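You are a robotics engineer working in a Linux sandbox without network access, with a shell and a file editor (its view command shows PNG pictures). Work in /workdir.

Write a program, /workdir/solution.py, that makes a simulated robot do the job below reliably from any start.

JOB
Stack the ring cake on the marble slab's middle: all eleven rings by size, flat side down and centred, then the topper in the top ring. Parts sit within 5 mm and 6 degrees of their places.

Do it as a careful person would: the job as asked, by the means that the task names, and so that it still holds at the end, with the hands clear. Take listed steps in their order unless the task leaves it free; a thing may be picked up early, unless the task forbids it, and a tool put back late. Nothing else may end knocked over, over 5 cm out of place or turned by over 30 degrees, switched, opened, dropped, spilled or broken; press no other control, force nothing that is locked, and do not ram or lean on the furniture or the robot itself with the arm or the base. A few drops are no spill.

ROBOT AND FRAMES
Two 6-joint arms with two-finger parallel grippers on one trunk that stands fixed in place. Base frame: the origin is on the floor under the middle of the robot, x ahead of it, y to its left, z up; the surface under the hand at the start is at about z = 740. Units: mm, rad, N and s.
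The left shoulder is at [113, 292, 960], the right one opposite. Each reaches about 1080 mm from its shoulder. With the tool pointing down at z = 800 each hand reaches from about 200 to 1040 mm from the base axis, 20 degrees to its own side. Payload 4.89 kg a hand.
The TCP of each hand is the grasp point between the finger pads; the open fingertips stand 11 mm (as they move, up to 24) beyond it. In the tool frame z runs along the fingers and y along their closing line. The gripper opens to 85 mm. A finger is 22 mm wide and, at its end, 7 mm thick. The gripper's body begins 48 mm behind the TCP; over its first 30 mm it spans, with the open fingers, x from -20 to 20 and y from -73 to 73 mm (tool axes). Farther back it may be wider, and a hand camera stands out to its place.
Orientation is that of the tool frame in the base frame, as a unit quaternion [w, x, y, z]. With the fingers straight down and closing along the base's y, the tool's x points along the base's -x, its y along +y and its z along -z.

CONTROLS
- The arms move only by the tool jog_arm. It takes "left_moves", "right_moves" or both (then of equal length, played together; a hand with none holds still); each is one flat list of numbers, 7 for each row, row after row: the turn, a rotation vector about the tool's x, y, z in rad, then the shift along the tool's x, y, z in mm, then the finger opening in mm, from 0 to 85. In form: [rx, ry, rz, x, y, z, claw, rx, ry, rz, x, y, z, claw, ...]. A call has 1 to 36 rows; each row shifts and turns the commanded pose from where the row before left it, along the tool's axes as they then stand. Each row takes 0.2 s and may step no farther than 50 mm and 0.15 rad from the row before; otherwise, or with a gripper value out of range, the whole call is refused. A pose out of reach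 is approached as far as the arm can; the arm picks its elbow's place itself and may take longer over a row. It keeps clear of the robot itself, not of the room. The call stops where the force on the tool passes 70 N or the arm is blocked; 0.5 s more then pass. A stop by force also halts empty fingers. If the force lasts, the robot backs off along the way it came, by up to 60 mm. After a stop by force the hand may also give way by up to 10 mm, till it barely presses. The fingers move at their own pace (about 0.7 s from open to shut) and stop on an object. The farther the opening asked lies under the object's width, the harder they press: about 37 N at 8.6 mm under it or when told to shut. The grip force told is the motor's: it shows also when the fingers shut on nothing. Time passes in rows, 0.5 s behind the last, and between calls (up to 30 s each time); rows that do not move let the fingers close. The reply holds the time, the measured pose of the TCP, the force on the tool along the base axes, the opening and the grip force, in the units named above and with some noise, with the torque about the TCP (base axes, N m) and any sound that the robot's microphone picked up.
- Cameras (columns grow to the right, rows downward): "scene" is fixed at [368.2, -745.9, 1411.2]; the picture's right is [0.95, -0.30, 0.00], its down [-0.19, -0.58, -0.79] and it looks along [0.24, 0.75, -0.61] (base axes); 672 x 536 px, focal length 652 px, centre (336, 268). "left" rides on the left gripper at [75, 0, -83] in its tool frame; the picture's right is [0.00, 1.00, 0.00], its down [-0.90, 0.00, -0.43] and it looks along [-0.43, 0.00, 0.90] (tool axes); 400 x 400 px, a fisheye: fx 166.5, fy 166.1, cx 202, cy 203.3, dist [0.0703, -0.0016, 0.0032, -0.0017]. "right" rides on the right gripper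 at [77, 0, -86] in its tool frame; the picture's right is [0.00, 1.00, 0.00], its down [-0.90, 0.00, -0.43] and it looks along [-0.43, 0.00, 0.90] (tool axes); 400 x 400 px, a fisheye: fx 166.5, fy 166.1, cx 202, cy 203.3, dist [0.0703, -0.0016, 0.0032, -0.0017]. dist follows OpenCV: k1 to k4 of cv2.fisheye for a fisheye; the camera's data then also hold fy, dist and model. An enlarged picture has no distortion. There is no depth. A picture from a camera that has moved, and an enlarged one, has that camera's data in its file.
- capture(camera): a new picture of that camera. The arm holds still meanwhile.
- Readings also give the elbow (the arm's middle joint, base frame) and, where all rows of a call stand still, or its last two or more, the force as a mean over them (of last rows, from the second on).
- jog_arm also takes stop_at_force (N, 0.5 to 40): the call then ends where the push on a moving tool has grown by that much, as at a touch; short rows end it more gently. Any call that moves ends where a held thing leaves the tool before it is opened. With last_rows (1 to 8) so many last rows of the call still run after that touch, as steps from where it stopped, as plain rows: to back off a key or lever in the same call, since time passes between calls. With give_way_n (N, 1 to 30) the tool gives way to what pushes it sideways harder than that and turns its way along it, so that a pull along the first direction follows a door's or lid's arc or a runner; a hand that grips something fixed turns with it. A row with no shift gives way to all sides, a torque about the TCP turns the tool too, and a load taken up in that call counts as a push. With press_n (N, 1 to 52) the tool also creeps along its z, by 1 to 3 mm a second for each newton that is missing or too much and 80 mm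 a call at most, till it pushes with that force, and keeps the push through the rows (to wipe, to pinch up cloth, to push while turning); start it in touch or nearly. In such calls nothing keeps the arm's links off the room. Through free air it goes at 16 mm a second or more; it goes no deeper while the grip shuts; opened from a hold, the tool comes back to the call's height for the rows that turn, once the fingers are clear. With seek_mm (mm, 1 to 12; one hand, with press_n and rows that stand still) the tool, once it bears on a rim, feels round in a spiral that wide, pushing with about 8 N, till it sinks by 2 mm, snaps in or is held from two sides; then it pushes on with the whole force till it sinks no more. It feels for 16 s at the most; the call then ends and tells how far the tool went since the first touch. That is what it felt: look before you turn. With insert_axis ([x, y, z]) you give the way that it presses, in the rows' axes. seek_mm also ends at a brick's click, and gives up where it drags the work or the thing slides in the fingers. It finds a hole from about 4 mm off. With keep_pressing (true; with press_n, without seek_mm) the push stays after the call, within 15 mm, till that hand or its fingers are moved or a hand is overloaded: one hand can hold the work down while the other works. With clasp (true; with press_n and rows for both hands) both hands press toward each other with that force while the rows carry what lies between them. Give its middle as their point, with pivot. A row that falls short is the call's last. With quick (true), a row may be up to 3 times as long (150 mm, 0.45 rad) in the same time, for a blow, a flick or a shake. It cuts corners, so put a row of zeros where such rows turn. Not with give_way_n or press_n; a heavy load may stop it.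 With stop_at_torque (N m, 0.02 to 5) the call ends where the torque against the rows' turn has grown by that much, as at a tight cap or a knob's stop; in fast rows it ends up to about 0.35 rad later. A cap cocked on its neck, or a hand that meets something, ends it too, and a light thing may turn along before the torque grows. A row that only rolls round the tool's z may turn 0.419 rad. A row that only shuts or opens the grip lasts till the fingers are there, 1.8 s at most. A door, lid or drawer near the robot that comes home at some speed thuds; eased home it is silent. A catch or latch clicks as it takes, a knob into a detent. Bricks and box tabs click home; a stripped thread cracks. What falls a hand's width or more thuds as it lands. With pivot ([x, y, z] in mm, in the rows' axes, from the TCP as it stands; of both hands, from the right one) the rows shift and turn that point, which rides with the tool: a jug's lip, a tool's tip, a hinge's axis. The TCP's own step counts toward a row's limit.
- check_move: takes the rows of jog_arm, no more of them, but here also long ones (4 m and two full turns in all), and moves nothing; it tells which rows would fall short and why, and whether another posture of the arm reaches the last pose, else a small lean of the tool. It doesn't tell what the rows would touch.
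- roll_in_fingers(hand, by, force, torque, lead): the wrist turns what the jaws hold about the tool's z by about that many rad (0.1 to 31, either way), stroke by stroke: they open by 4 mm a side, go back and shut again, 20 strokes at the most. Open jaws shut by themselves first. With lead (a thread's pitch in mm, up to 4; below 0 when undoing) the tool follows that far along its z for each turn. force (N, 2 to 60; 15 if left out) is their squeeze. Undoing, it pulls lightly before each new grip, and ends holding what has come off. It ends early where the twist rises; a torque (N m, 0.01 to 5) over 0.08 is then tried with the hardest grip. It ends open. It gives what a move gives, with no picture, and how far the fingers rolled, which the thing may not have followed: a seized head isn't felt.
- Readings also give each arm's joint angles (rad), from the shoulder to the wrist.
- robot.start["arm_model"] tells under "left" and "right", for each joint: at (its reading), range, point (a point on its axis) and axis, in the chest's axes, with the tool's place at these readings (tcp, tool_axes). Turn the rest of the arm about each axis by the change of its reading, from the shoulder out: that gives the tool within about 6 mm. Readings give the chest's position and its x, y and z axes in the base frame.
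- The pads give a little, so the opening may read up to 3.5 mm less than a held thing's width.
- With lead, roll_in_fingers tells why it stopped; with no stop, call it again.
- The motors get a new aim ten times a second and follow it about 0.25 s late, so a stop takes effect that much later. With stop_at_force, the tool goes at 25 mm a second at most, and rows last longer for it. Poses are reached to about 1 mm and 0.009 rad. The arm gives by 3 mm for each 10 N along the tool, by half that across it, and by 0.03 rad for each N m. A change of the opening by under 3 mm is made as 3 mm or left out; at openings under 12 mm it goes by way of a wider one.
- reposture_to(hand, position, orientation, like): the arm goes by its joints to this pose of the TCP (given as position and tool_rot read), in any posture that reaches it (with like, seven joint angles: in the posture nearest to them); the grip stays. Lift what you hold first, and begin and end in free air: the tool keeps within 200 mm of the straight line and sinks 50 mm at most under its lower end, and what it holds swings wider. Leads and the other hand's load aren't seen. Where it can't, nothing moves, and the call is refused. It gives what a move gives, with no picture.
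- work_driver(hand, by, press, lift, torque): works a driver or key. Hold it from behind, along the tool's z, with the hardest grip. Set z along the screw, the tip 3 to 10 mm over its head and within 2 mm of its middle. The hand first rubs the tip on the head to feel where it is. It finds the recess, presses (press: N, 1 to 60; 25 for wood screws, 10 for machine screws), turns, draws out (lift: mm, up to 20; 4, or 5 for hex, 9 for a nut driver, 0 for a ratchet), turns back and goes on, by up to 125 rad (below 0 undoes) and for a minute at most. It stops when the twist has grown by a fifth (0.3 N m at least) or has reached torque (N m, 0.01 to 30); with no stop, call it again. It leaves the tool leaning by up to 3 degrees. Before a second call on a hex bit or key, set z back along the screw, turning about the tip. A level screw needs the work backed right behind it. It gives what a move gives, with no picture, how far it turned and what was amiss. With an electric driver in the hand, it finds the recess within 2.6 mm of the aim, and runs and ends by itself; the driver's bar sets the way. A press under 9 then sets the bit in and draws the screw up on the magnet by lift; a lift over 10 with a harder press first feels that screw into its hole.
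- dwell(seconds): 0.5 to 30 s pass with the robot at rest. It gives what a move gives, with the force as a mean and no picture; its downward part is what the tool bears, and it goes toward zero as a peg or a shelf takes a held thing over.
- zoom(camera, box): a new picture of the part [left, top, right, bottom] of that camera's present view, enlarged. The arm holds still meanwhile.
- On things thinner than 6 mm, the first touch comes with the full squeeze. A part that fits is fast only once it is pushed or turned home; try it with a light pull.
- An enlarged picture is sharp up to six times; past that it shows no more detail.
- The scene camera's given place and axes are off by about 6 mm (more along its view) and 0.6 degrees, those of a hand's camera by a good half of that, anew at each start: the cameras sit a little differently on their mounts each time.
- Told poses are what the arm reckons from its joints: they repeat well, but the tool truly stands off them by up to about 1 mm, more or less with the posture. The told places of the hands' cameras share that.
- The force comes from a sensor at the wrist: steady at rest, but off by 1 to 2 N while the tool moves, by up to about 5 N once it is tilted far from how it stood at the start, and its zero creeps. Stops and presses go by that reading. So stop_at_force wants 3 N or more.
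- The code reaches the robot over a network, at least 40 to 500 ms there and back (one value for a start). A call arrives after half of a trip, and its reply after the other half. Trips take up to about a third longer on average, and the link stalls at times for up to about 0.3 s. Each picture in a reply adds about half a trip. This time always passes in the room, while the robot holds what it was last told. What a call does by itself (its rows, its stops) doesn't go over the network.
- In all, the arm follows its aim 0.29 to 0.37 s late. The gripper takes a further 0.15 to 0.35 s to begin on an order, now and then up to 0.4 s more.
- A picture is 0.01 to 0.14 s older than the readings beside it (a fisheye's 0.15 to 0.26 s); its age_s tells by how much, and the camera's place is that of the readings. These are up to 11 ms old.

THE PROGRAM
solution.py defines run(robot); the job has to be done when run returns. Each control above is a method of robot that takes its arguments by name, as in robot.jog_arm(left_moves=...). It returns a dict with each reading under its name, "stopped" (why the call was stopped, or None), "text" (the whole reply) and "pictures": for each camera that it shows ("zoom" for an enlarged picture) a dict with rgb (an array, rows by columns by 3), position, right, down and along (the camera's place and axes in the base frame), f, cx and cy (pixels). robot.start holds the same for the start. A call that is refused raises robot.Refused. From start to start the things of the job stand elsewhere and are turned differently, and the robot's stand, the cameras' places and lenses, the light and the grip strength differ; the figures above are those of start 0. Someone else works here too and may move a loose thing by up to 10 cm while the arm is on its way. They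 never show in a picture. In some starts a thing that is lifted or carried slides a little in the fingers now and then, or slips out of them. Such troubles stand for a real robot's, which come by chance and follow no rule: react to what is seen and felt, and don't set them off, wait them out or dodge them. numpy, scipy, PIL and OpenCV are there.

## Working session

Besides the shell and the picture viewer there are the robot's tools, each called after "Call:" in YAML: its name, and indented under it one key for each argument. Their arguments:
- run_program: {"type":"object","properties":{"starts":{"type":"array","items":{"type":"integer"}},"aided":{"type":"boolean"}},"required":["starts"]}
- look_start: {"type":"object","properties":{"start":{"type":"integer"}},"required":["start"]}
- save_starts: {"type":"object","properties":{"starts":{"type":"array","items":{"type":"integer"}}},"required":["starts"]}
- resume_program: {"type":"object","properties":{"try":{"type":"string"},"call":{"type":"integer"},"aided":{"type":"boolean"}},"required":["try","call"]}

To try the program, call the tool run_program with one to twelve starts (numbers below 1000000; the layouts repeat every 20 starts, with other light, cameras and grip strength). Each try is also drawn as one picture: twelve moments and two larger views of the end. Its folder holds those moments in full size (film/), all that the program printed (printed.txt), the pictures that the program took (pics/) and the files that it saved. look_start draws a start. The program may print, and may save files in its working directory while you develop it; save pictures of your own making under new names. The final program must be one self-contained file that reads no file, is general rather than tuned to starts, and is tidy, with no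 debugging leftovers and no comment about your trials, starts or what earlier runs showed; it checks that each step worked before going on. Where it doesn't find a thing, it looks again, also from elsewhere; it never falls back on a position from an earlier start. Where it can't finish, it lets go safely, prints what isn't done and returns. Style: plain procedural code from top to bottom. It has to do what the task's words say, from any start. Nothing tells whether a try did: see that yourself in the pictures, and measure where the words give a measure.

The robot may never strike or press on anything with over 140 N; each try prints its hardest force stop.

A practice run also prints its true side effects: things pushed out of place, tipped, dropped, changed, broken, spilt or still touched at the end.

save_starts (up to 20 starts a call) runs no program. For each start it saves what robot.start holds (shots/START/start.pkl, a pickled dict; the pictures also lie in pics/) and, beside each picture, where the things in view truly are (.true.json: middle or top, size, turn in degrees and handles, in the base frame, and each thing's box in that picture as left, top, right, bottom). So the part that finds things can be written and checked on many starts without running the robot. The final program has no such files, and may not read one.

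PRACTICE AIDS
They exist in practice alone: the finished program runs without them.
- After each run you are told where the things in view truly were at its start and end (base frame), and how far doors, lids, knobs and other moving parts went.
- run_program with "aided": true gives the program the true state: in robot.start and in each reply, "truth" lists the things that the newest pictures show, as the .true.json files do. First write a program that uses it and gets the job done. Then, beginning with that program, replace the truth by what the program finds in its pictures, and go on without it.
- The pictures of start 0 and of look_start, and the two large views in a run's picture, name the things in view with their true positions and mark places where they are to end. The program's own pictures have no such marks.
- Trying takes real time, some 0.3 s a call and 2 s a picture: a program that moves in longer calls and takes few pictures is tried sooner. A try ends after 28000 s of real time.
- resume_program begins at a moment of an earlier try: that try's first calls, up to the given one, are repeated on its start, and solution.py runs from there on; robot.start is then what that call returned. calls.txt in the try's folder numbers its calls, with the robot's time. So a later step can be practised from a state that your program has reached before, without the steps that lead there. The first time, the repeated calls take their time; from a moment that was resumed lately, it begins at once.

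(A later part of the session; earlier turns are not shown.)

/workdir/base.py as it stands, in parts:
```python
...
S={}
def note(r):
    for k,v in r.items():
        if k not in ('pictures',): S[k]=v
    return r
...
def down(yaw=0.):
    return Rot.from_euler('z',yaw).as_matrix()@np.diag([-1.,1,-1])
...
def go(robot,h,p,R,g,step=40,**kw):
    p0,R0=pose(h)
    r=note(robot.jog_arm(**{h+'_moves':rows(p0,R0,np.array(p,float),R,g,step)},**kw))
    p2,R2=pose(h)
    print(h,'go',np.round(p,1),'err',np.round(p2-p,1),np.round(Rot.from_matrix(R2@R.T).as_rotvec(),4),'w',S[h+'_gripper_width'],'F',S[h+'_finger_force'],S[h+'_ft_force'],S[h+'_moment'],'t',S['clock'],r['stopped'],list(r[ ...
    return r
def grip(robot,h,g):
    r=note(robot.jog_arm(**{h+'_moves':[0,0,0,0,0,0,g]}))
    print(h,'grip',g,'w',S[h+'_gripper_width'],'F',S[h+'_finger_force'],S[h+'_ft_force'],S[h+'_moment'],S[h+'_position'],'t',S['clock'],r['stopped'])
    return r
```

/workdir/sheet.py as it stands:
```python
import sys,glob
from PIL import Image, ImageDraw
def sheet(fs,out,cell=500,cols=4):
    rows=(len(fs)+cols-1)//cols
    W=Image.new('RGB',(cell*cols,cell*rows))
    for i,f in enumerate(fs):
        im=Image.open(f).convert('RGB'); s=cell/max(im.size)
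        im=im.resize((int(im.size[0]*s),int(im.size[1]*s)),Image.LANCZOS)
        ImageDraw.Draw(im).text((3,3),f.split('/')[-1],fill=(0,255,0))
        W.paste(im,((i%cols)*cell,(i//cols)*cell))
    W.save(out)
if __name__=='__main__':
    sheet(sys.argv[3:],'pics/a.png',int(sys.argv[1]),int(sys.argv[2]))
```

Call:
run_program:
  starts: [0]
  aided: true

```text
start 0: the program ran to its end; ended at 233 s after 121 calls; force stops 0; side effects: none; picture: runs/005_start0/film.png
truly, at the start (base frame, mm): marble cake slab middle [552.0, 62.0, 749.0], turned -91.0 degrees; cake ring middle [680.0, 432.0, 752.0], turned 94.0 degrees; cake ring middle [698.0, -271.0, 752.0], turned 130.0 degrees; cake ring middle [565.0, 294.0, 752.0], turned 174.0 degrees; cake ring middle [568.0, -131.0, 752.0], turned -150.0 degrees; cake ring middle [714.0, -121.0, 752.0], turned -110.0 degrees; cake ring middle [714.0, 284.0, 752.0], turned -66.0 degrees; cake ring middle [563.0, -305.0, 752.0], turned -30.0 degrees; cake ring middle [533.0, 453.0, 752.0], turned 14.0 degrees; cake ring middle [680.0, 432.0, 752.0], turned 54.0 degrees; cake ring middle [698.0, -271.0, 752.0], turned 90.0 degrees; cake ring middle [565.0, 294.0, 752.0], turned 134.0 degrees; chocolate topper middle [513.0, -221.0, 765.0], turned 90.0 degrees; grey baking sheet middle [626.0, 369.0, 744.0], turned -86.0 degrees; black baking sheet middle [638.0, -205.0, 744.0], turned -90.0 degrees; ring cake leaflet middle [917.0, 95.0, 873.0], turned -89.0 degrees
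truly, at the end (base frame, mm): marble cake slab middle [552.0, 62.0, 749.0], turned -91.0 degrees; cake ring middle [680.0, 432.0, 752.0], turned 94.0 degrees; cake ring middle [698.0, -274.0, 752.0], turned 129.0 degrees; cake ring middle [565.0, 294.0, 752.0], turned 174.0 degrees; cake ring middle [569.0, -131.0, 752.0], turned -148.0 degrees; cake ring middle [714.0, -120.0, 752.0], turned -110.0 degrees; cake ring middle [714.0, 284.0, 752.0], turned -66.0 degrees; cake ring middle [563.0, -304.0, 752.0], turned -30.0 degrees; cake ring middle [533.0, 453.0, 752.0], turned 14.0 degrees; cake ring middle [680.0, 432.0, 752.0], turned 54.0 degrees; cake ring middle [698.0, -271.0, 752.0], turned 89.0 degrees; cake ring middle [565.0, 294.0, 752.0], turned 134.0 degrees; chocolate topper middle [513.0, -221.0, 765.0], turned 90.0 degrees; black baking sheet middle [638.0, -205.0, 744.0], turned -90.0 degrees; grey baking sheet middle [626.0, 369.0, 744.0], turned -86.0 degrees; ring cake leaflet middle [917.0, 95.0, 873.0], turned -89.0 degrees
 go [680.  432.  760.2] err [ 0.6 -0.1  0.3] [ 0.    -0.002 -0.008] w 77.3 F 0.0 [-0.1, 0.0, 0.6] [-0.01, -0.02, -0.01] t 188.4 None []
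left grip 69 w 69.2 F 0.0 [-0.2, 0.0, 0.6] [-0.02, -0.04, -0.01] [680.6, 431.9, 760.4] t 189.8 None
left grip 69 w 69.2 F 0.1 [-0.3, 0.1, 0.7] [-0.03, -0.05, -0.01] [680.6, 431.9, 760.4] t 190.8 None
left go [680.  432.  810.2] err [ 0.4  0.6 -0. ] [-0.004  0.004  0.   ] w 69.2 F 0.1 [-0.2, -0.4, -0.2] [0.03, -0.02, -0.02] t 192.6 None []
>>> 70 69 [([680.0, 432.0, 752.0], 0)] [-0.37, -0.39, -0.02] 69.2 0.1
left go [680.  432.  761.2] err [ 0.5 -0.1  0.5] [0.006 0.002 0.   ] w 69.2 F 0.1 [0.3, 0.0, 0.4] [-0.02, 0.02, -0.01] t 203.3 None []
left grip 77 w 77.3 F 0.0 [0.2, -0.1, 0.5] [0.0, 0.01, -0.01] [680.5, 431.8, 761.8] t 204.9 None
left go [680. 432. 830.] err [-0.9  0.  -0.4] [-0.006 -0.002  0.   ] w 77.3 F 0.1 [0.3, 0.6, -0.6] [-0.09, 0.05, -0.03] t 206.1 None []
===== 60 0 67 58
right go [ 698. -271.  830.] err [0.5 0.1 0.2] [0.002 0.    0.004] w 66.9 F 0.0 [-0.1, -0.5, 0.3] [0.07, -0.04, 0.02] t 207.7 None []
right go [ 698.  -271.   767.5] err [-0.4  0.3 -0.1] [ 0.004 -0.002 -0.006] w 66.9 F 0.1 [0.6, 0.0, 0.6] [0.01, 0.05, 0.03] t 208.9 None []
right go [ 698.  -271.   763.5] err [-0.3 -0.4 -0.2] [-0.006  0.002  0.004] w 66.9 F 0.0 [0.5, -0.3, 0.3] [0.05, 0.06, 0.02] t 210.0 None []
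right grip 62 w 61.9 F 0.1 [0.4, -0.1, 0.6] [0.02, 0.05, 0.02] [697.7, -271.4, 763.2] t 211.2 None
right grip 58 w 58.0 F 1.2 [0.4, -0.2, 1.3] [0.03, 0.05, 0.03] [697.7, -271.5, 763.4] t 212.8 None
right grip 58 w 58.0 F 1.0 [0.4, -0.2, 1.0] [0.05, 0.03, 0.02] [697.7, -271.5, 763.4] t 213.8 None
right go [ 698.  -271.   813.5] err [ 0.  -0.4 -0.1] [ 0.002 -0.004  0.004] w 58.0 F 0.8 [0.1, -0.3, -0.5] [0.05, -0.03, -0.01] t 215.8 None []
>>> 60 58 [([698.0, -271.0, 802.0], 1)] [0.24, -0.16, -0.48] 58.0 1.1
right go [ 698.  -271.   764.5] err [-0.2 -0.4  0.1] [ 0.002 -0.002 -0.006] w 58.0 F 0.4 [0.5, -0.3, 0.6] [0.07, 0.05, 0.02] t 226.5 None []
right grip 67 w 67.2 F 0.1 [0.3, 0.0, 0.5] [0.02, 0.01, 0.02] [697.8, -271.6, 764.6] t 227.8 None
right go [ 698. -271.  830.] err [0.1 0.4 0. ] [-0.004  0.006  0.004] w 67.2 F 0.0 [0.1, -0.3, 0.2] [0.05, 0.01, 0.01] t 229.0 None []
left go [700 370 950] err [-0.4 -0.3 -0.5] [0.002 0.    0.   ] w 85.1 F 0.0 [-0.3, 0.2, -0.1] [-0.06, -0.04, -0.03] t 230.6 None []
right go [ 700 -200  950] err [ 0.1 -0.2  0.2] [ 0.004 -0.002 -0.006] w 84.8 F 0.1 [0.2, -0.3, 0.2] [0.06, -0.01, 0.02] t 232.2 None []
```

```bash
cd /workdir; grep -E "===|>>>|grip|stopped" runs/005_start0/printed.txt | cut -c1-170 ; python3 sheet.py 500 4 $(ls runs/005_start0/pics/*.png | tail -n +4)
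```

```text
===== 150 67 30 15.5
left grip 19.5 w 19.6 F 0.0 [-0.6, -0.2, 0.2] [0.0, -0.09, -0.01] [680.1, 499.0, 768.5] t 5.7 None
left grip 15.5 w 16.0 F 2.5 [-0.6, -0.4, 0.2] [0.02, -0.09, 0.0] [680.1, 499.1, 768.4] t 7.3 None
left grip 15.5 w 16.0 F 1.2 [-0.4, -0.2, 0.2] [-0.01, -0.06, 0.0] [680.1, 499.0, 768.4] t 8.3 None
left go [680.  499.  818.6] err [  0.6   0.6 -24.8] [-0.004  0.     0.   ] w 16.0 F 2.8 [-0.3, 0.2, -0.4] [-0.03, -0.04, -0.02] t 9.5 stopped in row 4 (left hand): the he
>>> 150 15.5 [([680.0, 434.0, 764.0], 10)] [-0.17, 0.1, -0.48] 16.0 1.5
left grip 30 w 30.0 F 0.0 [-0.8, 0.0, 0.5] [-0.01, -0.12, 0.0] [680.3, 498.7, 769.4] t 21.1 None
===== 140 -62 30 14.5
right grip 18.5 w 17.9 F 0.0 [0.1, 0.2, 0.5] [-0.01, 0.01, 0.03] [698.4, -333.4, 768.3] t 28.8 None
right grip 14.5 w 15.7 F 4.3 [0.1, 0.1, 0.7] [-0.01, 0.02, 0.03] [698.4, -333.4, 768.4] t 30.5 None
right grip 14.5 w 15.1 F 3.2 [0.2, 0.0, 0.7] [0.01, 0.03, 0.02] [698.4, -333.4, 768.4] t 31.4 None
>>> 140 14.5 [([698.0, -275.0, 776.0], 23)] [0.34, -0.33, -0.64] 14.8 1.8
right go [ 698.  -333.   769.6] err [-0.4 -0.3 12.2] [ 0.    -0.006  0.   ] w 14.0 F 0.1 [0.1, -0.2, 1.4] [-0.02, -0.02, 0.03] t 43.7 stopped in row 4 (right hand): the h
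right grip 30 w 30.0 F 0.0 [0.0, -0.2, 0.5] [0.02, -0.01, 0.03] [697.5, -333.3, 781.5] t 45.5 None
===== 130 57 30 15
left grip 19 w 18.8 F 0.0 [-0.3, -0.3, 0.1] [0.02, -0.03, 0.01] [565.7, 351.3, 768.3] t 52.0 None
left grip 15 w 16.0 F 2.8 [-0.2, -0.5, 0.4] [0.04, 0.0, 0.01] [565.6, 351.3, 768.4] t 53.6 None
left grip 15 w 15.7 F 1.4 [-0.4, -0.3, 0.5] [0.01, -0.02, 0.01] [565.6, 351.3, 768.4] t 54.6 None
left go [565.  351.  818.6] err [  0.1   0.5 -22.7] [0.002 0.004 0.   ] w 15.7 F 2.3 [0.1, 0.0, -0.7] [0.0, 0.01, -0.03] t 55.9 stopped in row 4 (left hand): the held thi
>>> 130 15 [([565.0, 296.0, 765.0], 13)] [0.06, 0.02, -0.71] 15.1 1.3
left grip 30 w 30.5 F 0.1 [-0.3, -0.3, 0.4] [0.03, -0.05, -0.02] [564.6, 350.7, 769.8] t 67.6 None
===== 120 0 63.205633616563176 72.20563361656318
right grip 68.20563361656318 w 68.0 F 0.0 [-0.4, -0.5, 3.0] [0.05, 0.0, 0.02] [568.3, -131.5, 762.7] t 74.7 None
right grip 72.20563361656318 w 72.0 F 0.0 [-0.2, -0.3, 0.9] [0.09, 0.02, 0.0] [568.2, -131.4, 761.9] t 76.1 None
right grip 72.20563361656318 w 72.0 F 0.0 [-0.3, -0.4, 0.9] [0.09, 0.01, 0.01] [568.2, -131.4, 761.9] t 77.1 None
>>> 120 72.20563361656318 [([568.0, -131.0, 752.0], 0)] [0.01, -0.28, -0.33] 72.0 0.2
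right grip 63.205633616563176 w 61.9 F 0.1 [-0.1, 0.1, 0.5] [0.01, 0.0, 0.03] [568.2, -131.5, 763.6] t 91.3 None
===== 110 0 52.83314773547883 63.83314773547883
right grip 59.83314773547883 w 59.9 F 0.1 [0.3, 0.0, 2.0] [0.04, 0.01, 0.05] [714.4, -121.1, 764.9] t 97.8 None
right grip 63.83314773547883 w 64.4 F 0.1 [0.0, 0.0, 1.3] [-0.03, 0.04, 0.01] [714.2, -121.3, 764.2] t 99.4 None
right grip 63.83314773547883 w 64.4 F 0.0 [0.0, 0.2, 1.3] [-0.06, 0.04, 0.01] [714.3, -121.3, 764.2] t 100.4 None
>>> 110 63.83314773547883 [([713.0, -120.0, 802.0], 0)] [-0.05, -0.09, -0.55] 64.4 0.1
right grip 52.83314773547883 w 54.3 F 0.0 [0.2, 0.4, 0.9] [-0.04, 0.02, 0.0] [713.8, -121.1, 766.0] t 114.5 None
===== 100 0 42.34283176858165 50.34283176858165
left grip 50.34283176858165 w 50.4 F 0.0 [0.0, 0.0, 0.8] [-0.03, 0.01, 0.0] [713.7, 283.4, 766.1] t 121.4 None
left grip 50.34283176858165 w 50.4 F 0.1 [-0.1, 0.1, 0.7] [-0.03, -0.01, -0.02] [713.7, 283.4, 766.1] t 122.4 None
>>> 100 50.34283176858165 [([714.0, 284.0, 802.0], 0)] [-0.31, 0.01, -0.86] 50.4 0.0
left grip 42.34283176858165 w 43.1 F 0.0 [-0.3, 0.0, 0.2] [-0.02, -0.04, 0.01] [714.3, 283.9, 767.0] t 137.3 None
===== 90 0 31.665631459994955 41.665631459994955
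right grip 37.665631459994955 w 38.1 F 0.1 [0.3, -0.2, 0.3] [0.05, 0.02, 0.02] [562.7, -304.8, 768.1] t 144.4 None
right grip 41.665631459994955 w 42.0 F 0.1 [0.4, -0.2, 0.1] [0.04, 0.03, 0.03] [562.7, -304.8, 768.1] t 146.0 None
right grip 41.665631459994955 w 42.0 F 0.1 [0.2, -0.1, 0.3] [0.02, 0.01, 0.03] [562.7, -304.8, 768.1] t 147.0 None
>>> 90 41.665631459994955 [([563.0, -305.0, 801.0], 0)] [0.38, -0.23, -0.34] 42.0 0.1
right grip 31.665631459994955 w 31.9 F 0.1 [0.1, -0.2, 0.6] [0.04, -0.01, 0.01] [563.1, -304.6, 769.0] t 160.8 None
===== 80 0 85 78.5
left grip 78.5 w 79.2 F 0.0 [-0.1, 0.4, 0.7] [-0.05, -0.02, -0.01] [533.1, 452.8, 757.2] t 167.9 None
left grip 78.5 w 79.2 F 0.1 [-0.1, 0.2, 0.8] [-0.03, -0.02, -0.02] [533.1, 452.8, 757.1] t 168.9 None
>>> 80 78.5 [([533.0, 453.0, 752.0], 0)] [0.09, -0.18, 0.33] 79.2 0.2
left grip 85 w 85.1 F 0.1 [0.0, -0.2, 0.6] [0.02, 0.0, -0.02] [532.8, 452.8, 758.4] t 183.0 None
===== 70 0 77 69
left grip 69 w 69.2 F 0.0 [-0.2, 0.0, 0.6] [-0.02, -0.04, -0.01] [680.6, 431.9, 760.4] t 189.8 None
left grip 69 w 69.2 F 0.1 [-0.3, 0.1, 0.7] [-0.03, -0.05, -0.01] [680.6, 431.9, 760.4] t 190.8 None
>>> 70 69 [([680.0, 432.0, 752.0], 0)] [-0.37, -0.39, -0.02] 69.2 0.1
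left grip 77 w 77.3 F 0.0 [0.2, -0.1, 0.5] [0.0, 0.01, -0.01] [680.5, 431.8, 761.8] t 204.9 None
===== 60 0 67 58
right grip 62 w 61.9 F 0.1 [0.4, -0.1, 0.6] [0.02, 0.05, 0.02] [697.7, -271.4, 763.2] t 211.2 None
right grip 58 w 58.0 F 1.2 [0.4, -0.2, 1.3] [0.03, 0.05, 0.03] [697.7, -271.5, 763.4] t 212.8 None
right grip 58 w 58.0 F 1.0 [0.4, -0.2, 1.0] [0.05, 0.03, 0.02] [697.7, -271.5, 763.4] t 213.8 None
>>> 60 58 [([698.0, -271.0, 802.0], 1)] [0.24, -0.16, -0.48] 58.0 1.1
right grip 67 w 67.2 F 0.1 [0.3, 0.0, 0.5] [0.02, 0.01, 0.02] [697.8, -271.6, 764.6] t 227.8 None
```

View /workdir/pics/a.png

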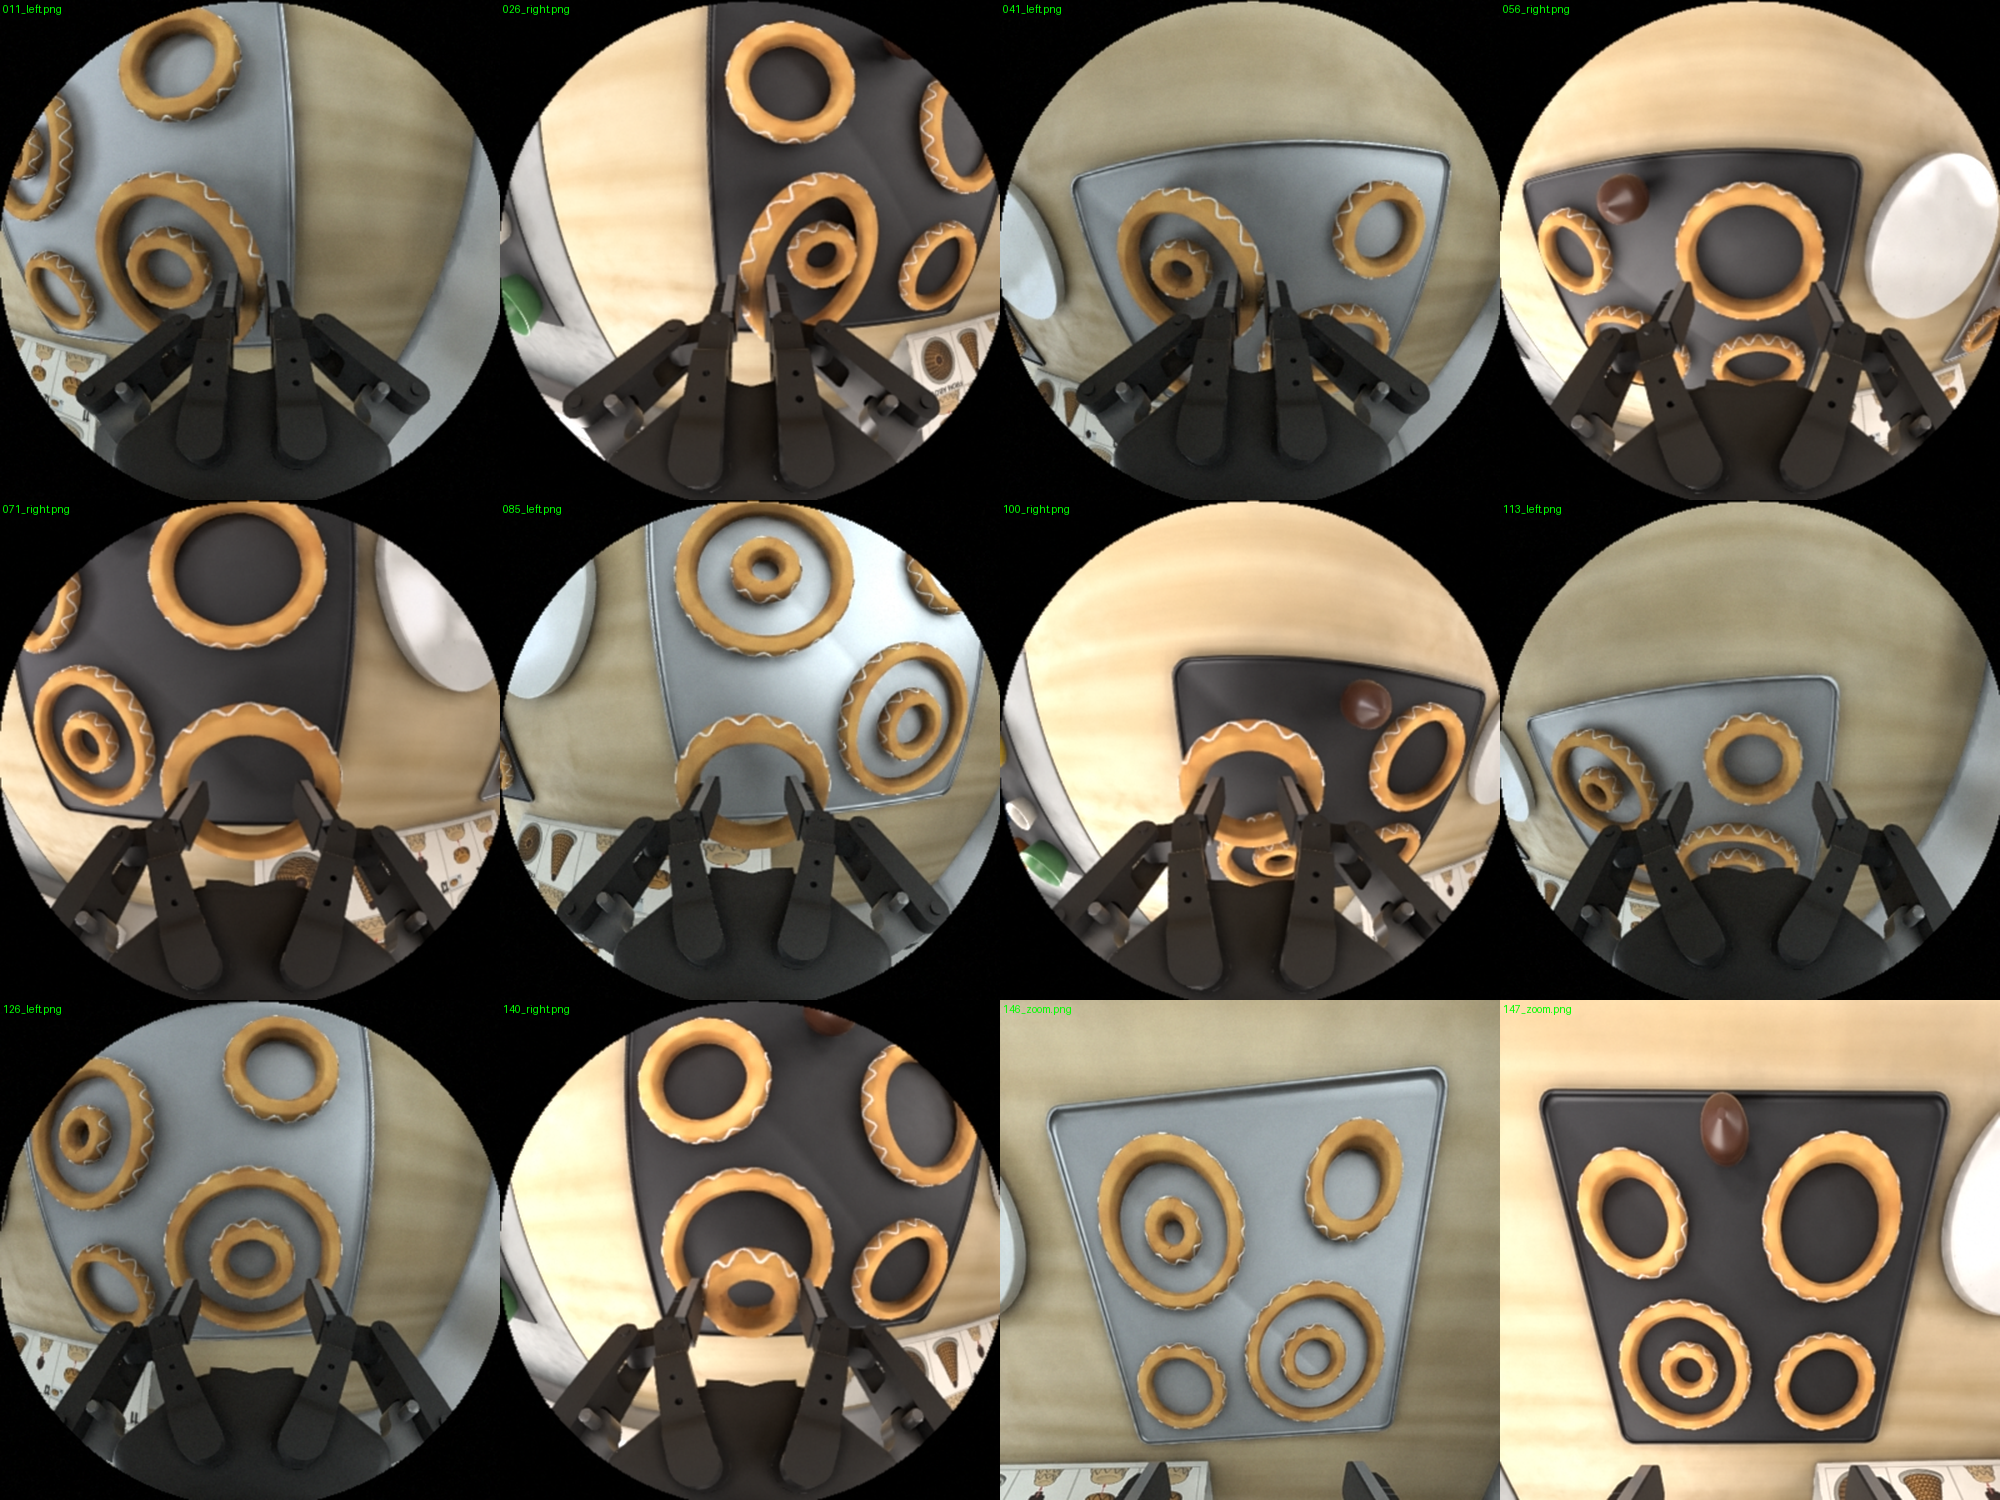

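```bash
cd /workdir; cat base.py > solution.py; cat >> solution.py <<'EOF'
def tr(r,d): return [(t['centre'],t['tilt']) for t in r['truth'] if t['size'][0]==d]
def ext(g): return np.interp(g,[0,16,30,40,60,85],[24.2,24.1,23.3,22.2,18.6,10.6])
def topview(robot,h,c,d):
    go(robot,h,[c[0]+76,c[1],880],down(),30)
    robot.zoom(camera=h,box=[202-75,129-75,202+75,129+75])
def test(robot,h,c,d,off,g0,g,clear=1.0):
    print('=====',d,off,g0,g)
    topview(robot,h,c,d)
    p=np.array([c[0],c[1]+off,744+clear+max(ext(g),ext(g0))])
    go(robot,h,[p[0],p[1],830],down(),g0)
    go(robot,h,p+[0,0,4],down(),g0)
    go(robot,h,p,down(),g0,step=2)
    if abs(g0-g)>8: grip(robot,h,g+5*np.sign(g0-g))
    grip(robot,h,g)
    go(robot,h,p+[0,0,30],down(),g,step=10)
    r=note(robot.dwell(seconds=8)); 
    r=robot.capture(camera=h); print('>>>',d,g,tr(r,d),S[h+'_mean force'],S[h+'_gripper_width'],S[h+'_finger_force'])
    go(robot,h,p+[0,0,1],down(),g,step=10)
    grip(robot,h,g0)
    go(robot,h,[p[0],p[1],830],down(),g0)
    topview(robot,h,c,d)
def side(robot,h,c,z,g0,g):
    go(robot,h,[c[0],c[1],830],down(),g0)
    go(robot,h,[c[0],c[1],z],down(),g0,step=20)
    grip(robot,h,g)
    go(robot,h,[c[0],c[1],900],down(),g)
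    cam=robot.start['pictures']['scene']
    p=np.array([520,-330,1080.])
    v=cam['position']-p
    el=np.arctan2(v[2],np.hypot(v[0],v[1])); az=np.arctan2(v[1],v[0])
    go(robot,h,p,down(az+np.pi/2),g)
    R=down(az+np.pi/2)@Rot.from_euler('x',el).as_matrix()
    print('edge-on',R[:,2]@v/np.linalg.norm(v))
    go(robot,h,p,R,g)
    q=p+R[:,2]*10-cam['position']
    u=cam['cx']+cam['f']*(q@cam['right'])/(q@cam['along']);w=cam['cy']+cam['f']*(q@cam['down'])/(q@cam['along'])
    r=robot.zoom(camera='scene',box=[u-56,w-44,u+56,w+44]); print([t for t in r['truth'] if t['centre'][2]>950])
    robot.capture(camera=h)
    go(robot,h,p,down(),g)
    go(robot,h,[c[0],c[1],830],down(),g)
    go(robot,h,[c[0],c[1],z+1],down(),g,step=20)
    grip(robot,h,g0)
    go(robot,h,[c[0],c[1],850],down(),g0)
def run(robot):
    note(robot.start)
    test(robot,'left',[680,432],150,67,30,13)
    test(robot,'right',[698,-271],140,-62,30,13.5)
    test(robot,'left',[565,294],130,57,30,14)
    test(robot,'right',[568,-131],120,-52,30,14.5)
    test(robot,'left',[714,284],100,42,30,12.2)
    side(robot,'right',[698,-271],764.5,67,57)
    side(robot,'right',[513,-221],778,50,34)
EOF
```

```text
(no output)
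```

Call:
run_program:
  starts: [0]
  aided: true

```text
start 0: the program ran to its end; ended at 168 s after 101 calls; force stops 0; side effects: none; picture: runs/006_start0/film.png
truly, at the start (base frame, mm): marble cake slab middle [552.0, 62.0, 749.0], turned -91.0 degrees; cake ring middle [680.0, 432.0, 752.0], turned 94.0 degrees; cake ring middle [698.0, -271.0, 752.0], turned 130.0 degrees; cake ring middle [565.0, 294.0, 752.0], turned 174.0 degrees; cake ring middle [568.0, -131.0, 752.0], turned -150.0 degrees; cake ring middle [714.0, -121.0, 752.0], turned -110.0 degrees; cake ring middle [714.0, 284.0, 752.0], turned -66.0 degrees; cake ring middle [563.0, -305.0, 752.0], turned -30.0 degrees; cake ring middle [533.0, 453.0, 752.0], turned 14.0 degrees; cake ring middle [680.0, 432.0, 752.0], turned 54.0 degrees; cake ring middle [698.0, -271.0, 752.0], turned 90.0 degrees; cake ring middle [565.0, 294.0, 752.0], turned 134.0 degrees; chocolate topper middle [513.0, -221.0, 765.0], turned 90.0 degrees; grey baking sheet middle [626.0, 369.0, 744.0], turned -86.0 degrees; black baking sheet middle [638.0, -205.0, 744.0], turned -90.0 degrees; ring cake leaflet middle [917.0, 95.0, 873.0], turned -89.0 degrees
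truly, at the end (base frame, mm): marble cake slab middle [552.0, 62.0, 749.0], turned -91.0 degrees; cake ring middle [680.0, 432.0, 752.0], turned 94.0 degrees; cake ring middle [699.0, -270.0, 752.0], turned 129.0 degrees; cake ring middle [566.0, 295.0, 752.0], turned 174.0 degrees; cake ring middle [570.0, -133.0, 752.0], turned -151.0 degrees; cake ring middle [714.0, -121.0, 752.0], turned -110.0 degrees; cake ring middle [713.0, 285.0, 752.0], turned -68.0 degrees; cake ring middle [563.0, -305.0, 752.0], turned -30.0 degrees; cake ring middle [533.0, 452.0, 752.0], turned 14.0 degrees; cake ring middle [680.0, 433.0, 752.0], turned 54.0 degrees; cake ring middle [631.0, -331.0, 760.0], turned 112.0 degrees; cake ring middle [565.0, 294.0, 752.0], turned 134.0 degrees; chocolate topper middle [514.0, -222.0, 765.0], turned 90.0 degrees; black baking sheet middle [638.0, -205.0, 744.0], turned -90.0 degrees; grey baking sheet middle [626.0, 369.0, 744.0], turned -86.0 degrees; ring cake leaflet middle [917.0, 95.0, 873.0], turned -89.0 degrees
ne []
[{'name': 'cake ring', 'centre': [517.0, -337.0, 1070.0], 'size': [60.0, 60.0, 16.0], 'yaw': 70.0, 'tilt': 37, 'foot_top_z': [1046.0, 1095.0]}]
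right go [ 520. -330. 1080.] err [0.5 0.4 0. ] [-0.002  0.     0.002] w 57.1 F 0.0 [0.1, -0.2, 0.3] [0.03, 0.01, 0.02] t 142.2 None []
right go [ 698 -271  830] err [-33.6 -10.6  46. ] [-0.004  0.004  0.002] w 56.8 F 0.2 [-0.4, 0.3, 0.9] [-0.03, -0.05, 0.03] t 144.2 stopped in row 7 (right hand): the held thing left the tool; the commanded pose is now the measured one []
right go [ 698.  -271.   765.5] err [-0.2  0.1 -0.4] [-0.002  0.002  0.002] w 56.8 F 0.0 [0.0, -0.5, 0.8] [0.06, 0.0, 0.04] t 146.2 None []
right grip 67 w 66.9 F 0.0 [-0.1, -0.5, 0.9] [0.06, -0.03, 0.02] [697.5, -270.9, 764.9] t 147.6 None
right go [ 698 -271  850] err [ 0.6 -0.3  1. ] [-0.002  0.     0.002] w 66.9 F 0.1 [0.5, -0.2, -0.2] [0.06, 0.06, 0.0] t 148.9 None []
right go [ 513 -221  830] err [ 0.6  1.  -0.5] [ 0.006 -0.006 -0.008] w 49.6 F 0.0 [0.7, -0.4, 0.7] [0.04, 0.09, 0.02] t 150.7 None []
right go [ 513 -221  778] err [-0.6 -0.6  0.3] [0.    0.008 0.002] w 49.6 F 0.0 [0.6, -0.2, 1.2] [0.04, 0.07, 0.03] t 152.1 None []
right grip 34 w 35.6 F 3.4 [0.5, -0.3, 1.1] [0.04, 0.05, 0.03] [512.5, -221.5, 778.0] t 153.5 None
right go [ 513 -221  900] err [-0.6 -0.1  0.1] [-0.002  0.     0.002] w 35.6 F 4.2 [0.1, 0.0, -0.3] [-0.01, 0.01, 0.0] t 155.1 None []
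right go [ 520. -330. 1080.] err [-0.3  0.1  0.1] [ 0.0032 -0.0046  0.0003] w 35.6 F 3.7 [0.2, 0.1, -0.4] [0.01, 0.03, 0.0] t 157.1 None []
edge-on 5.590511613216883e-17
right go [ 520. -330. 1080.] err [ 0.  -0.3  0. ] [-0.0005  0.0003  0.0002] w 35.6 F 3.6 [0.7, -0.4, 1.1] [0.16, 0.06, -0.05] t 158.9 None []
[{'name': 'chocolate topper', 'centre': [518.0, -337.0, 1070.0], 'size': [36.0, 36.0, 43.0], 'yaw': 70.0, 'tilt': 37, 'foot_top_z': [1042.0, 1098.0]}]
right go [ 520. -330. 1080.] err [0.2 0.  0. ] [-0.002 -0.002 -0.002] w 35.6 F 3.2 [0.3, 0.0, 0.6] [0.0, 0.02, 0.01] t 161.3 None []
right go [ 513 -221  830] err [-1.4  0.7 -0.1] [ 0.002  0.006 -0.002] w 35.6 F 3.7 [0.3, -0.2, 0.5] [0.04, 0.01, 0.03] t 163.5 None []
right go [ 513 -221  779] err [ 0.2 -0.8 -0.2] [ 0.    -0.002  0.006] w 35.6 F 3.8 [0.3, 0.1, 0.6] [0.01, 0.03, 0.01] t 164.9 None []
right grip 50 w 49.6 F 0.1 [0.3, -0.1, 1.1] [0.03, 0.03, 0.01] [513.1, -221.8, 779.0] t 166.5 None
right go [ 513 -221  850] err [-0.2  0.1  0.3] [ 0.    -0.002 -0.002] w 49.6 F 0.1 [0.5, -0.2, 0.0] [0.04, 0.07, 0.01] t 167.7 None []
```

```bash
cd /workdir; grep -E "===|>>>|grip|stopped" runs/006_start0/printed.txt | cut -c1-170 ; ls runs/006_start0/pics/*.png | tail -n 4;  python3 sheet.py 900 2 $(ls runs/006_start0/pics/*zoom.png | tail -n 2)
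```

```text
===== 150 67 30 13
left grip 18 w 18.5 F 0.1 [-0.3, -0.1, 0.2] [0.01, -0.07, -0.01] [680.3, 498.0, 768.7] t 9.0 None
left grip 13 w 15.7 F 8.1 [-0.2, 0.1, 0.2] [0.0, -0.04, -0.02] [680.2, 497.9, 768.7] t 10.2 None
>>> 150 13 [([680.0, 434.0, 767.0], 13)] [-0.73, -0.59, -0.87] 14.3 4.1
left grip 30 w 30.0 F 0.1 [0.0, -0.1, 0.6] [0.0, -0.01, -0.01] [680.0, 498.9, 770.0] t 23.4 None
===== 140 -62 30 13.5
right grip 18.5 w 18.8 F 0.1 [0.2, -0.3, 0.4] [0.05, 0.01, 0.03] [697.3, -333.0, 769.7] t 35.1 None
right grip 13.5 w 16.0 F 6.7 [0.3, 0.0, 0.7] [0.02, 0.01, 0.02] [697.2, -333.0, 769.7] t 36.5 None
>>> 140 13.5 [([698.0, -272.0, 767.0], 12)] [0.43, -0.3, -0.7] 14.3 2.9
right go [ 698.  -333.   770.1] err [0.5 0.6 3.6] [ 0.    -0.004  0.004] w 14.8 F 3.1 [0.1, 0.2, 1.9] [-0.03, 0.05, 0.05] t 48.6 stopped in row 3 (right hand): the held t
right grip 30 w 30.5 F 0.1 [0.4, 0.4, 0.5] [-0.05, 0.05, 0.02] [698.4, -332.4, 773.7] t 50.0 None
===== 130 57 30 14
left grip 19 w 19.3 F 0.0 [-0.1, -0.2, 0.3] [0.02, -0.03, 0.01] [565.1, 351.0, 769.0] t 62.2 None
left grip 14 w 15.7 F 4.5 [-0.1, -0.1, 0.0] [0.03, -0.03, 0.0] [565.1, 351.0, 769.1] t 63.7 None
>>> 130 14 [([566.0, 296.0, 766.0], 14)] [-0.43, 0.07, -0.96] 14.8 1.9
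left grip 30 w 29.7 F 0.0 [-0.2, -0.4, 0.4] [0.05, -0.04, 0.01] [564.9, 351.1, 770.7] t 77.3 None
===== 120 -52 30 14.5
right grip 19.5 w 19.6 F 0.1 [0.3, 0.1, 0.7] [-0.01, 0.04, 0.02] [567.6, -182.7, 768.3] t 88.2 None
right grip 14.5 w 16.0 F 4.0 [0.4, 0.1, 0.8] [-0.02, 0.06, 0.03] [567.6, -182.8, 768.3] t 89.6 None
>>> 120 14.5 [([570.0, -133.0, 767.0], 16)] [0.22, -0.35, -0.59] 15.1 1.4
right go [ 568.  -183.   770.1] err [ 0.4 -0.2 21.1] [0.002 0.006 0.   ] w 14.8 F 1.1 [0.3, -0.2, 0.6] [0.0, 0.0, 0.01] t 100.9 stopped in row 1 (right hand): the held th
right grip 30 w 29.7 F 0.1 [0.4, -0.2, 1.2] [0.01, 0.02, 0.0] [568.4, -183.1, 791.1] t 102.3 None
===== 100 42 30 12.2
left grip 17.2 w 17.1 F 1.1 [-0.2, 0.0, 0.4] [-0.01, -0.04, 0.01] [713.4, 326.3, 769.2] t 112.1 None
left grip 12.2 w 14.8 F 9.3 [-0.3, 0.0, 0.7] [0.01, -0.03, 0.01] [713.3, 326.3, 769.3] t 113.5 None
>>> 100 12.2 [([715.0, 284.0, 781.0], 0)] [-0.73, -0.26, -0.38] 13.7 4.8
left grip 30 w 30.5 F 0.0 [0.0, -0.1, 0.1] [0.0, -0.01, -0.02] [713.9, 326.0, 770.5] t 126.5 None
right grip 57 w 57.1 F 1.4 [0.2, -0.1, 1.5] [0.06, 0.06, 0.0] [697.9, -270.4, 764.6] t 134.1 None
right go [ 698 -271  830] err [-33.6 -10.6  46. ] [-0.004  0.004  0.002] w 56.8 F 0.2 [-0.4, 0.3, 0.9] [-0.03, -0.05, 0.03] t 144.2 stopped in row 7 (right hand): the hel
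right grip 67 w 66.9 F 0.0 [-0.1, -0.5, 0.9] [0.06, -0.03, 0.02] [697.5, -270.9, 764.9] t 147.6 None
right grip 34 w 35.6 F 3.4 [0.5, -0.3, 1.1] [0.04, 0.05, 0.03] [512.5, -221.5, 778.0] t 153.5 None
right grip 50 w 49.6 F 0.1 [0.3, -0.1, 1.1] [0.03, 0.03, 0.01] [513.1, -221.8, 779.0] t 166.5 None
runs/006_start0/pics/102_zoom.png
runs/006_start0/pics/103_right.png
runs/006_start0/pics/117_zoom.png
runs/006_start0/pics/118_right.png
```

View /workdir/pics/a.png

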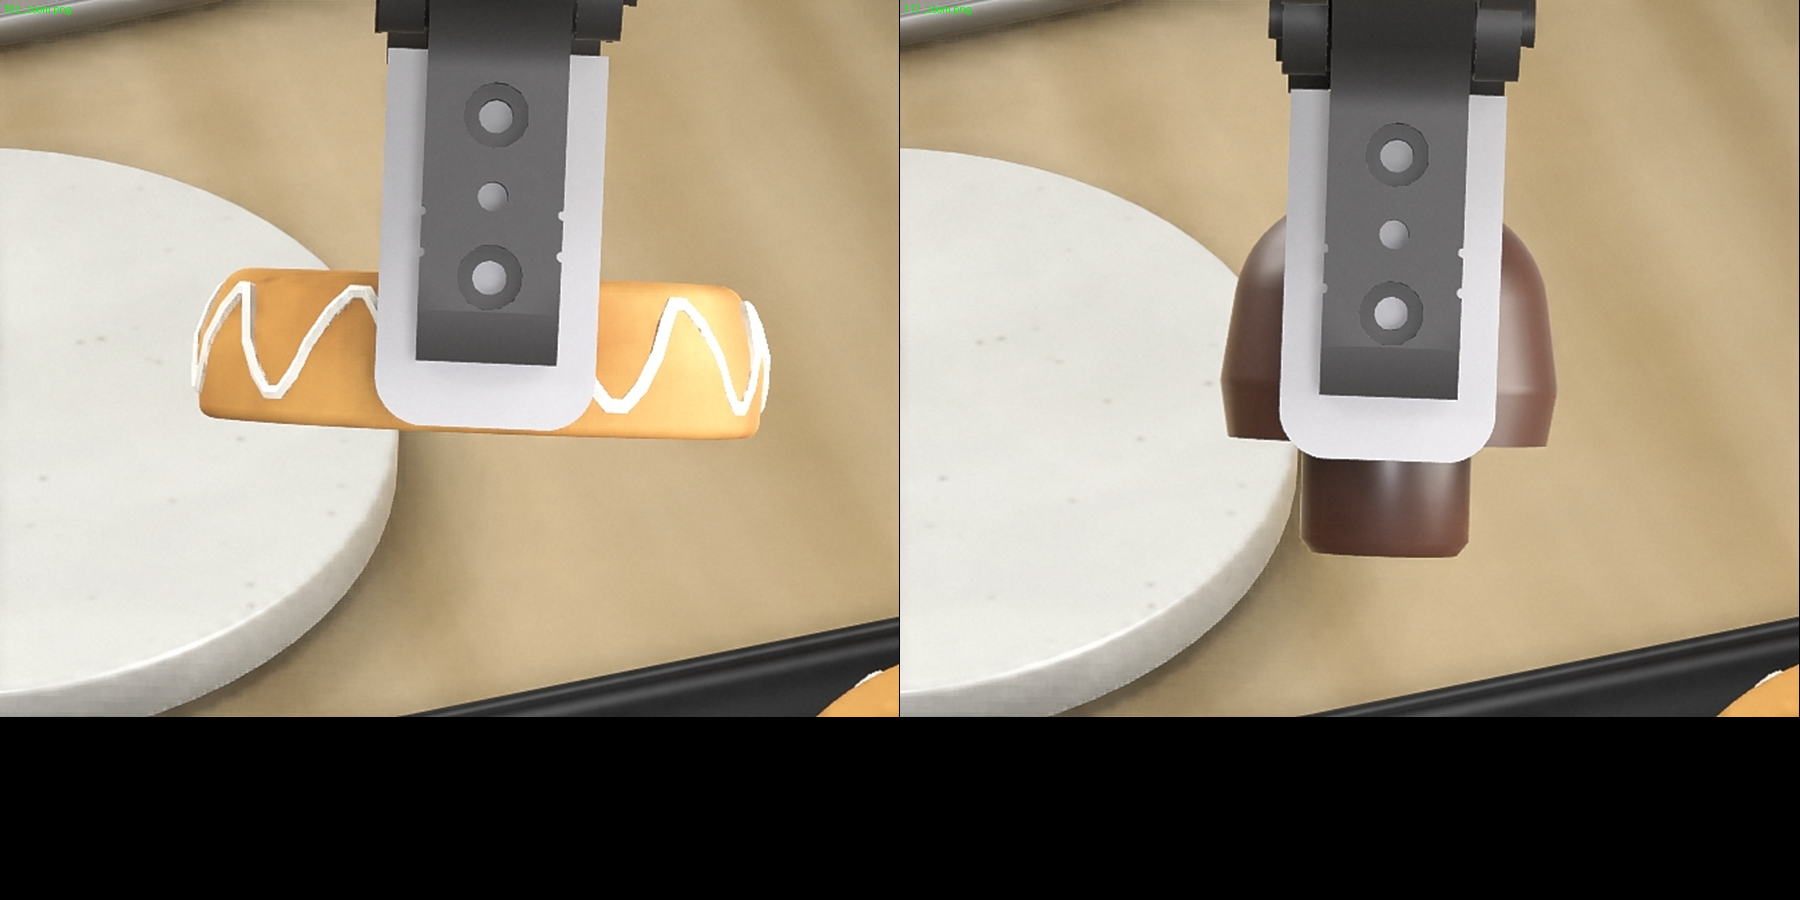

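```bash
cd /workdir; cat > dev.py <<'EOF'
import json,numpy as np,cv2
from PIL import Image
def load(f):
    d=json.load(open(f.replace('.png','.json')))
    for k in ('position','right','down','along','dist'):
        if k in d: d[k]=np.array(d[k],float)
    d['rgb']=np.array(Image.open(f).convert('RGB'))
    return d
def proj(p,X):
    q=(X-p['position'])@np.stack([p['right'],p['down'],p['along']],1)
    if 'dist' in p:
        r=np.hypot(q[...,0],q[...,1])+1e-9; t=np.arctan2(r,q[...,2]); k=p['dist']
        s=t*(1+k[0]*t**2+k[1]*t**4+k[2]*t**6+k[3]*t**8)/r
        return np.stack([p['cx']+p['f']*s*q[...,0],p['cy']+p['fy']*s*q[...,1]],-1)
    return np.stack([p['cx']+p['f']*q[...,0]/q[...,2],p['cy']+p['f']*q[...,1]/q[...,2]],-1)
def rect(p,c,z,half,res=0.5):
    g=np.arange(-half,half+res/2,res)
    X=np.stack([c[0]-g[:,None]+0*g[None],c[1]-g[None]+0*g[:,None],np.full((len(g),len(g)),z)],-1)
    uv=(proj(p,X)-0.5).astype(np.float32)
    return cv2.remap(p['rgb'],uv[...,0],uv[...,1],cv2.INTER_CUBIC)
EOF
cat > t1.py <<'EOF'
from dev import *
import glob
fs=sorted(glob.glob('runs/006_start0/pics/*zoom.png'))[:10]
cs=[(680,432),(698,-271),(565,294),(568,-131),(714,284)]
ims=[]
for i,f in enumerate(fs):
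    p=load(f); c=cs[i//2]
    im=rect(p,c,752,90,0.45); 
    a=im.astype(float); s=(a[...,0]-a[...,2])/(a.sum(-1)+20)
    m=(s>0.13).astype(np.uint8)
    cn,hi=cv2.findContours(m,cv2.RETR_CCOMP,cv2.CHAIN_APPROX_NONE)
    out=[]
    for k,h in zip(cn,hi[0]):
        if len(k)>200 and h[3]>=0:
            e=cv2.fitEllipse(k); out.append((np.round(np.array(e[1])*0.45,1).tolist(),round(e[2])))
    print(f,{k:p[k] for k in ('f','cx','cy')},out)
    ims.append(im)
Image.fromarray(np.vstack([np.hstack(ims[0::2]),np.hstack(ims[1::2])])).save('pics/a.png')
EOF
python3 t1.py
```

```text
runs/006_start0/pics/002_zoom.png {'f': 321.6, 'cx': 199.8, 'cy': 398.3} [([36.8, 37.9], 98), ([110.9, 111.5], 154)]
runs/006_start0/pics/019_zoom.png {'f': 321.6, 'cx': 199.8, 'cy': 398.3} [([36.8, 37.9], 100), ([110.9, 111.4], 149)]
runs/006_start0/pics/021_zoom.png {'f': 321.6, 'cx': 199.8, 'cy': 398.3} [([103.6, 105.2], 163)]
runs/006_start0/pics/038_zoom.png {'f': 321.6, 'cx': 199.8, 'cy': 398.3} [([103.8, 105.5], 163)]
runs/006_start0/pics/040_zoom.png {'f': 321.6, 'cx': 199.8, 'cy': 398.3} [([92.3, 93.4], 148)]
runs/006_start0/pics/057_zoom.png {'f': 321.6, 'cx': 199.8, 'cy': 398.3} [([92.2, 93.3], 147)]
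runs/006_start0/pics/059_zoom.png {'f': 321.6, 'cx': 199.8, 'cy': 398.3} [([84.9, 86.0], 156)]
runs/006_start0/pics/075_zoom.png {'f': 321.6, 'cx': 199.8, 'cy': 398.3} [([84.8, 86.0], 156)]
runs/006_start0/pics/078_zoom.png {'f': 321.6, 'cx': 199.8, 'cy': 398.3} [([63.8, 65.5], 129)]
runs/006_start0/pics/093_zoom.png {'f': 321.6, 'cx': 199.8, 'cy': 398.3} [([63.3, 65.0], 148)]
```

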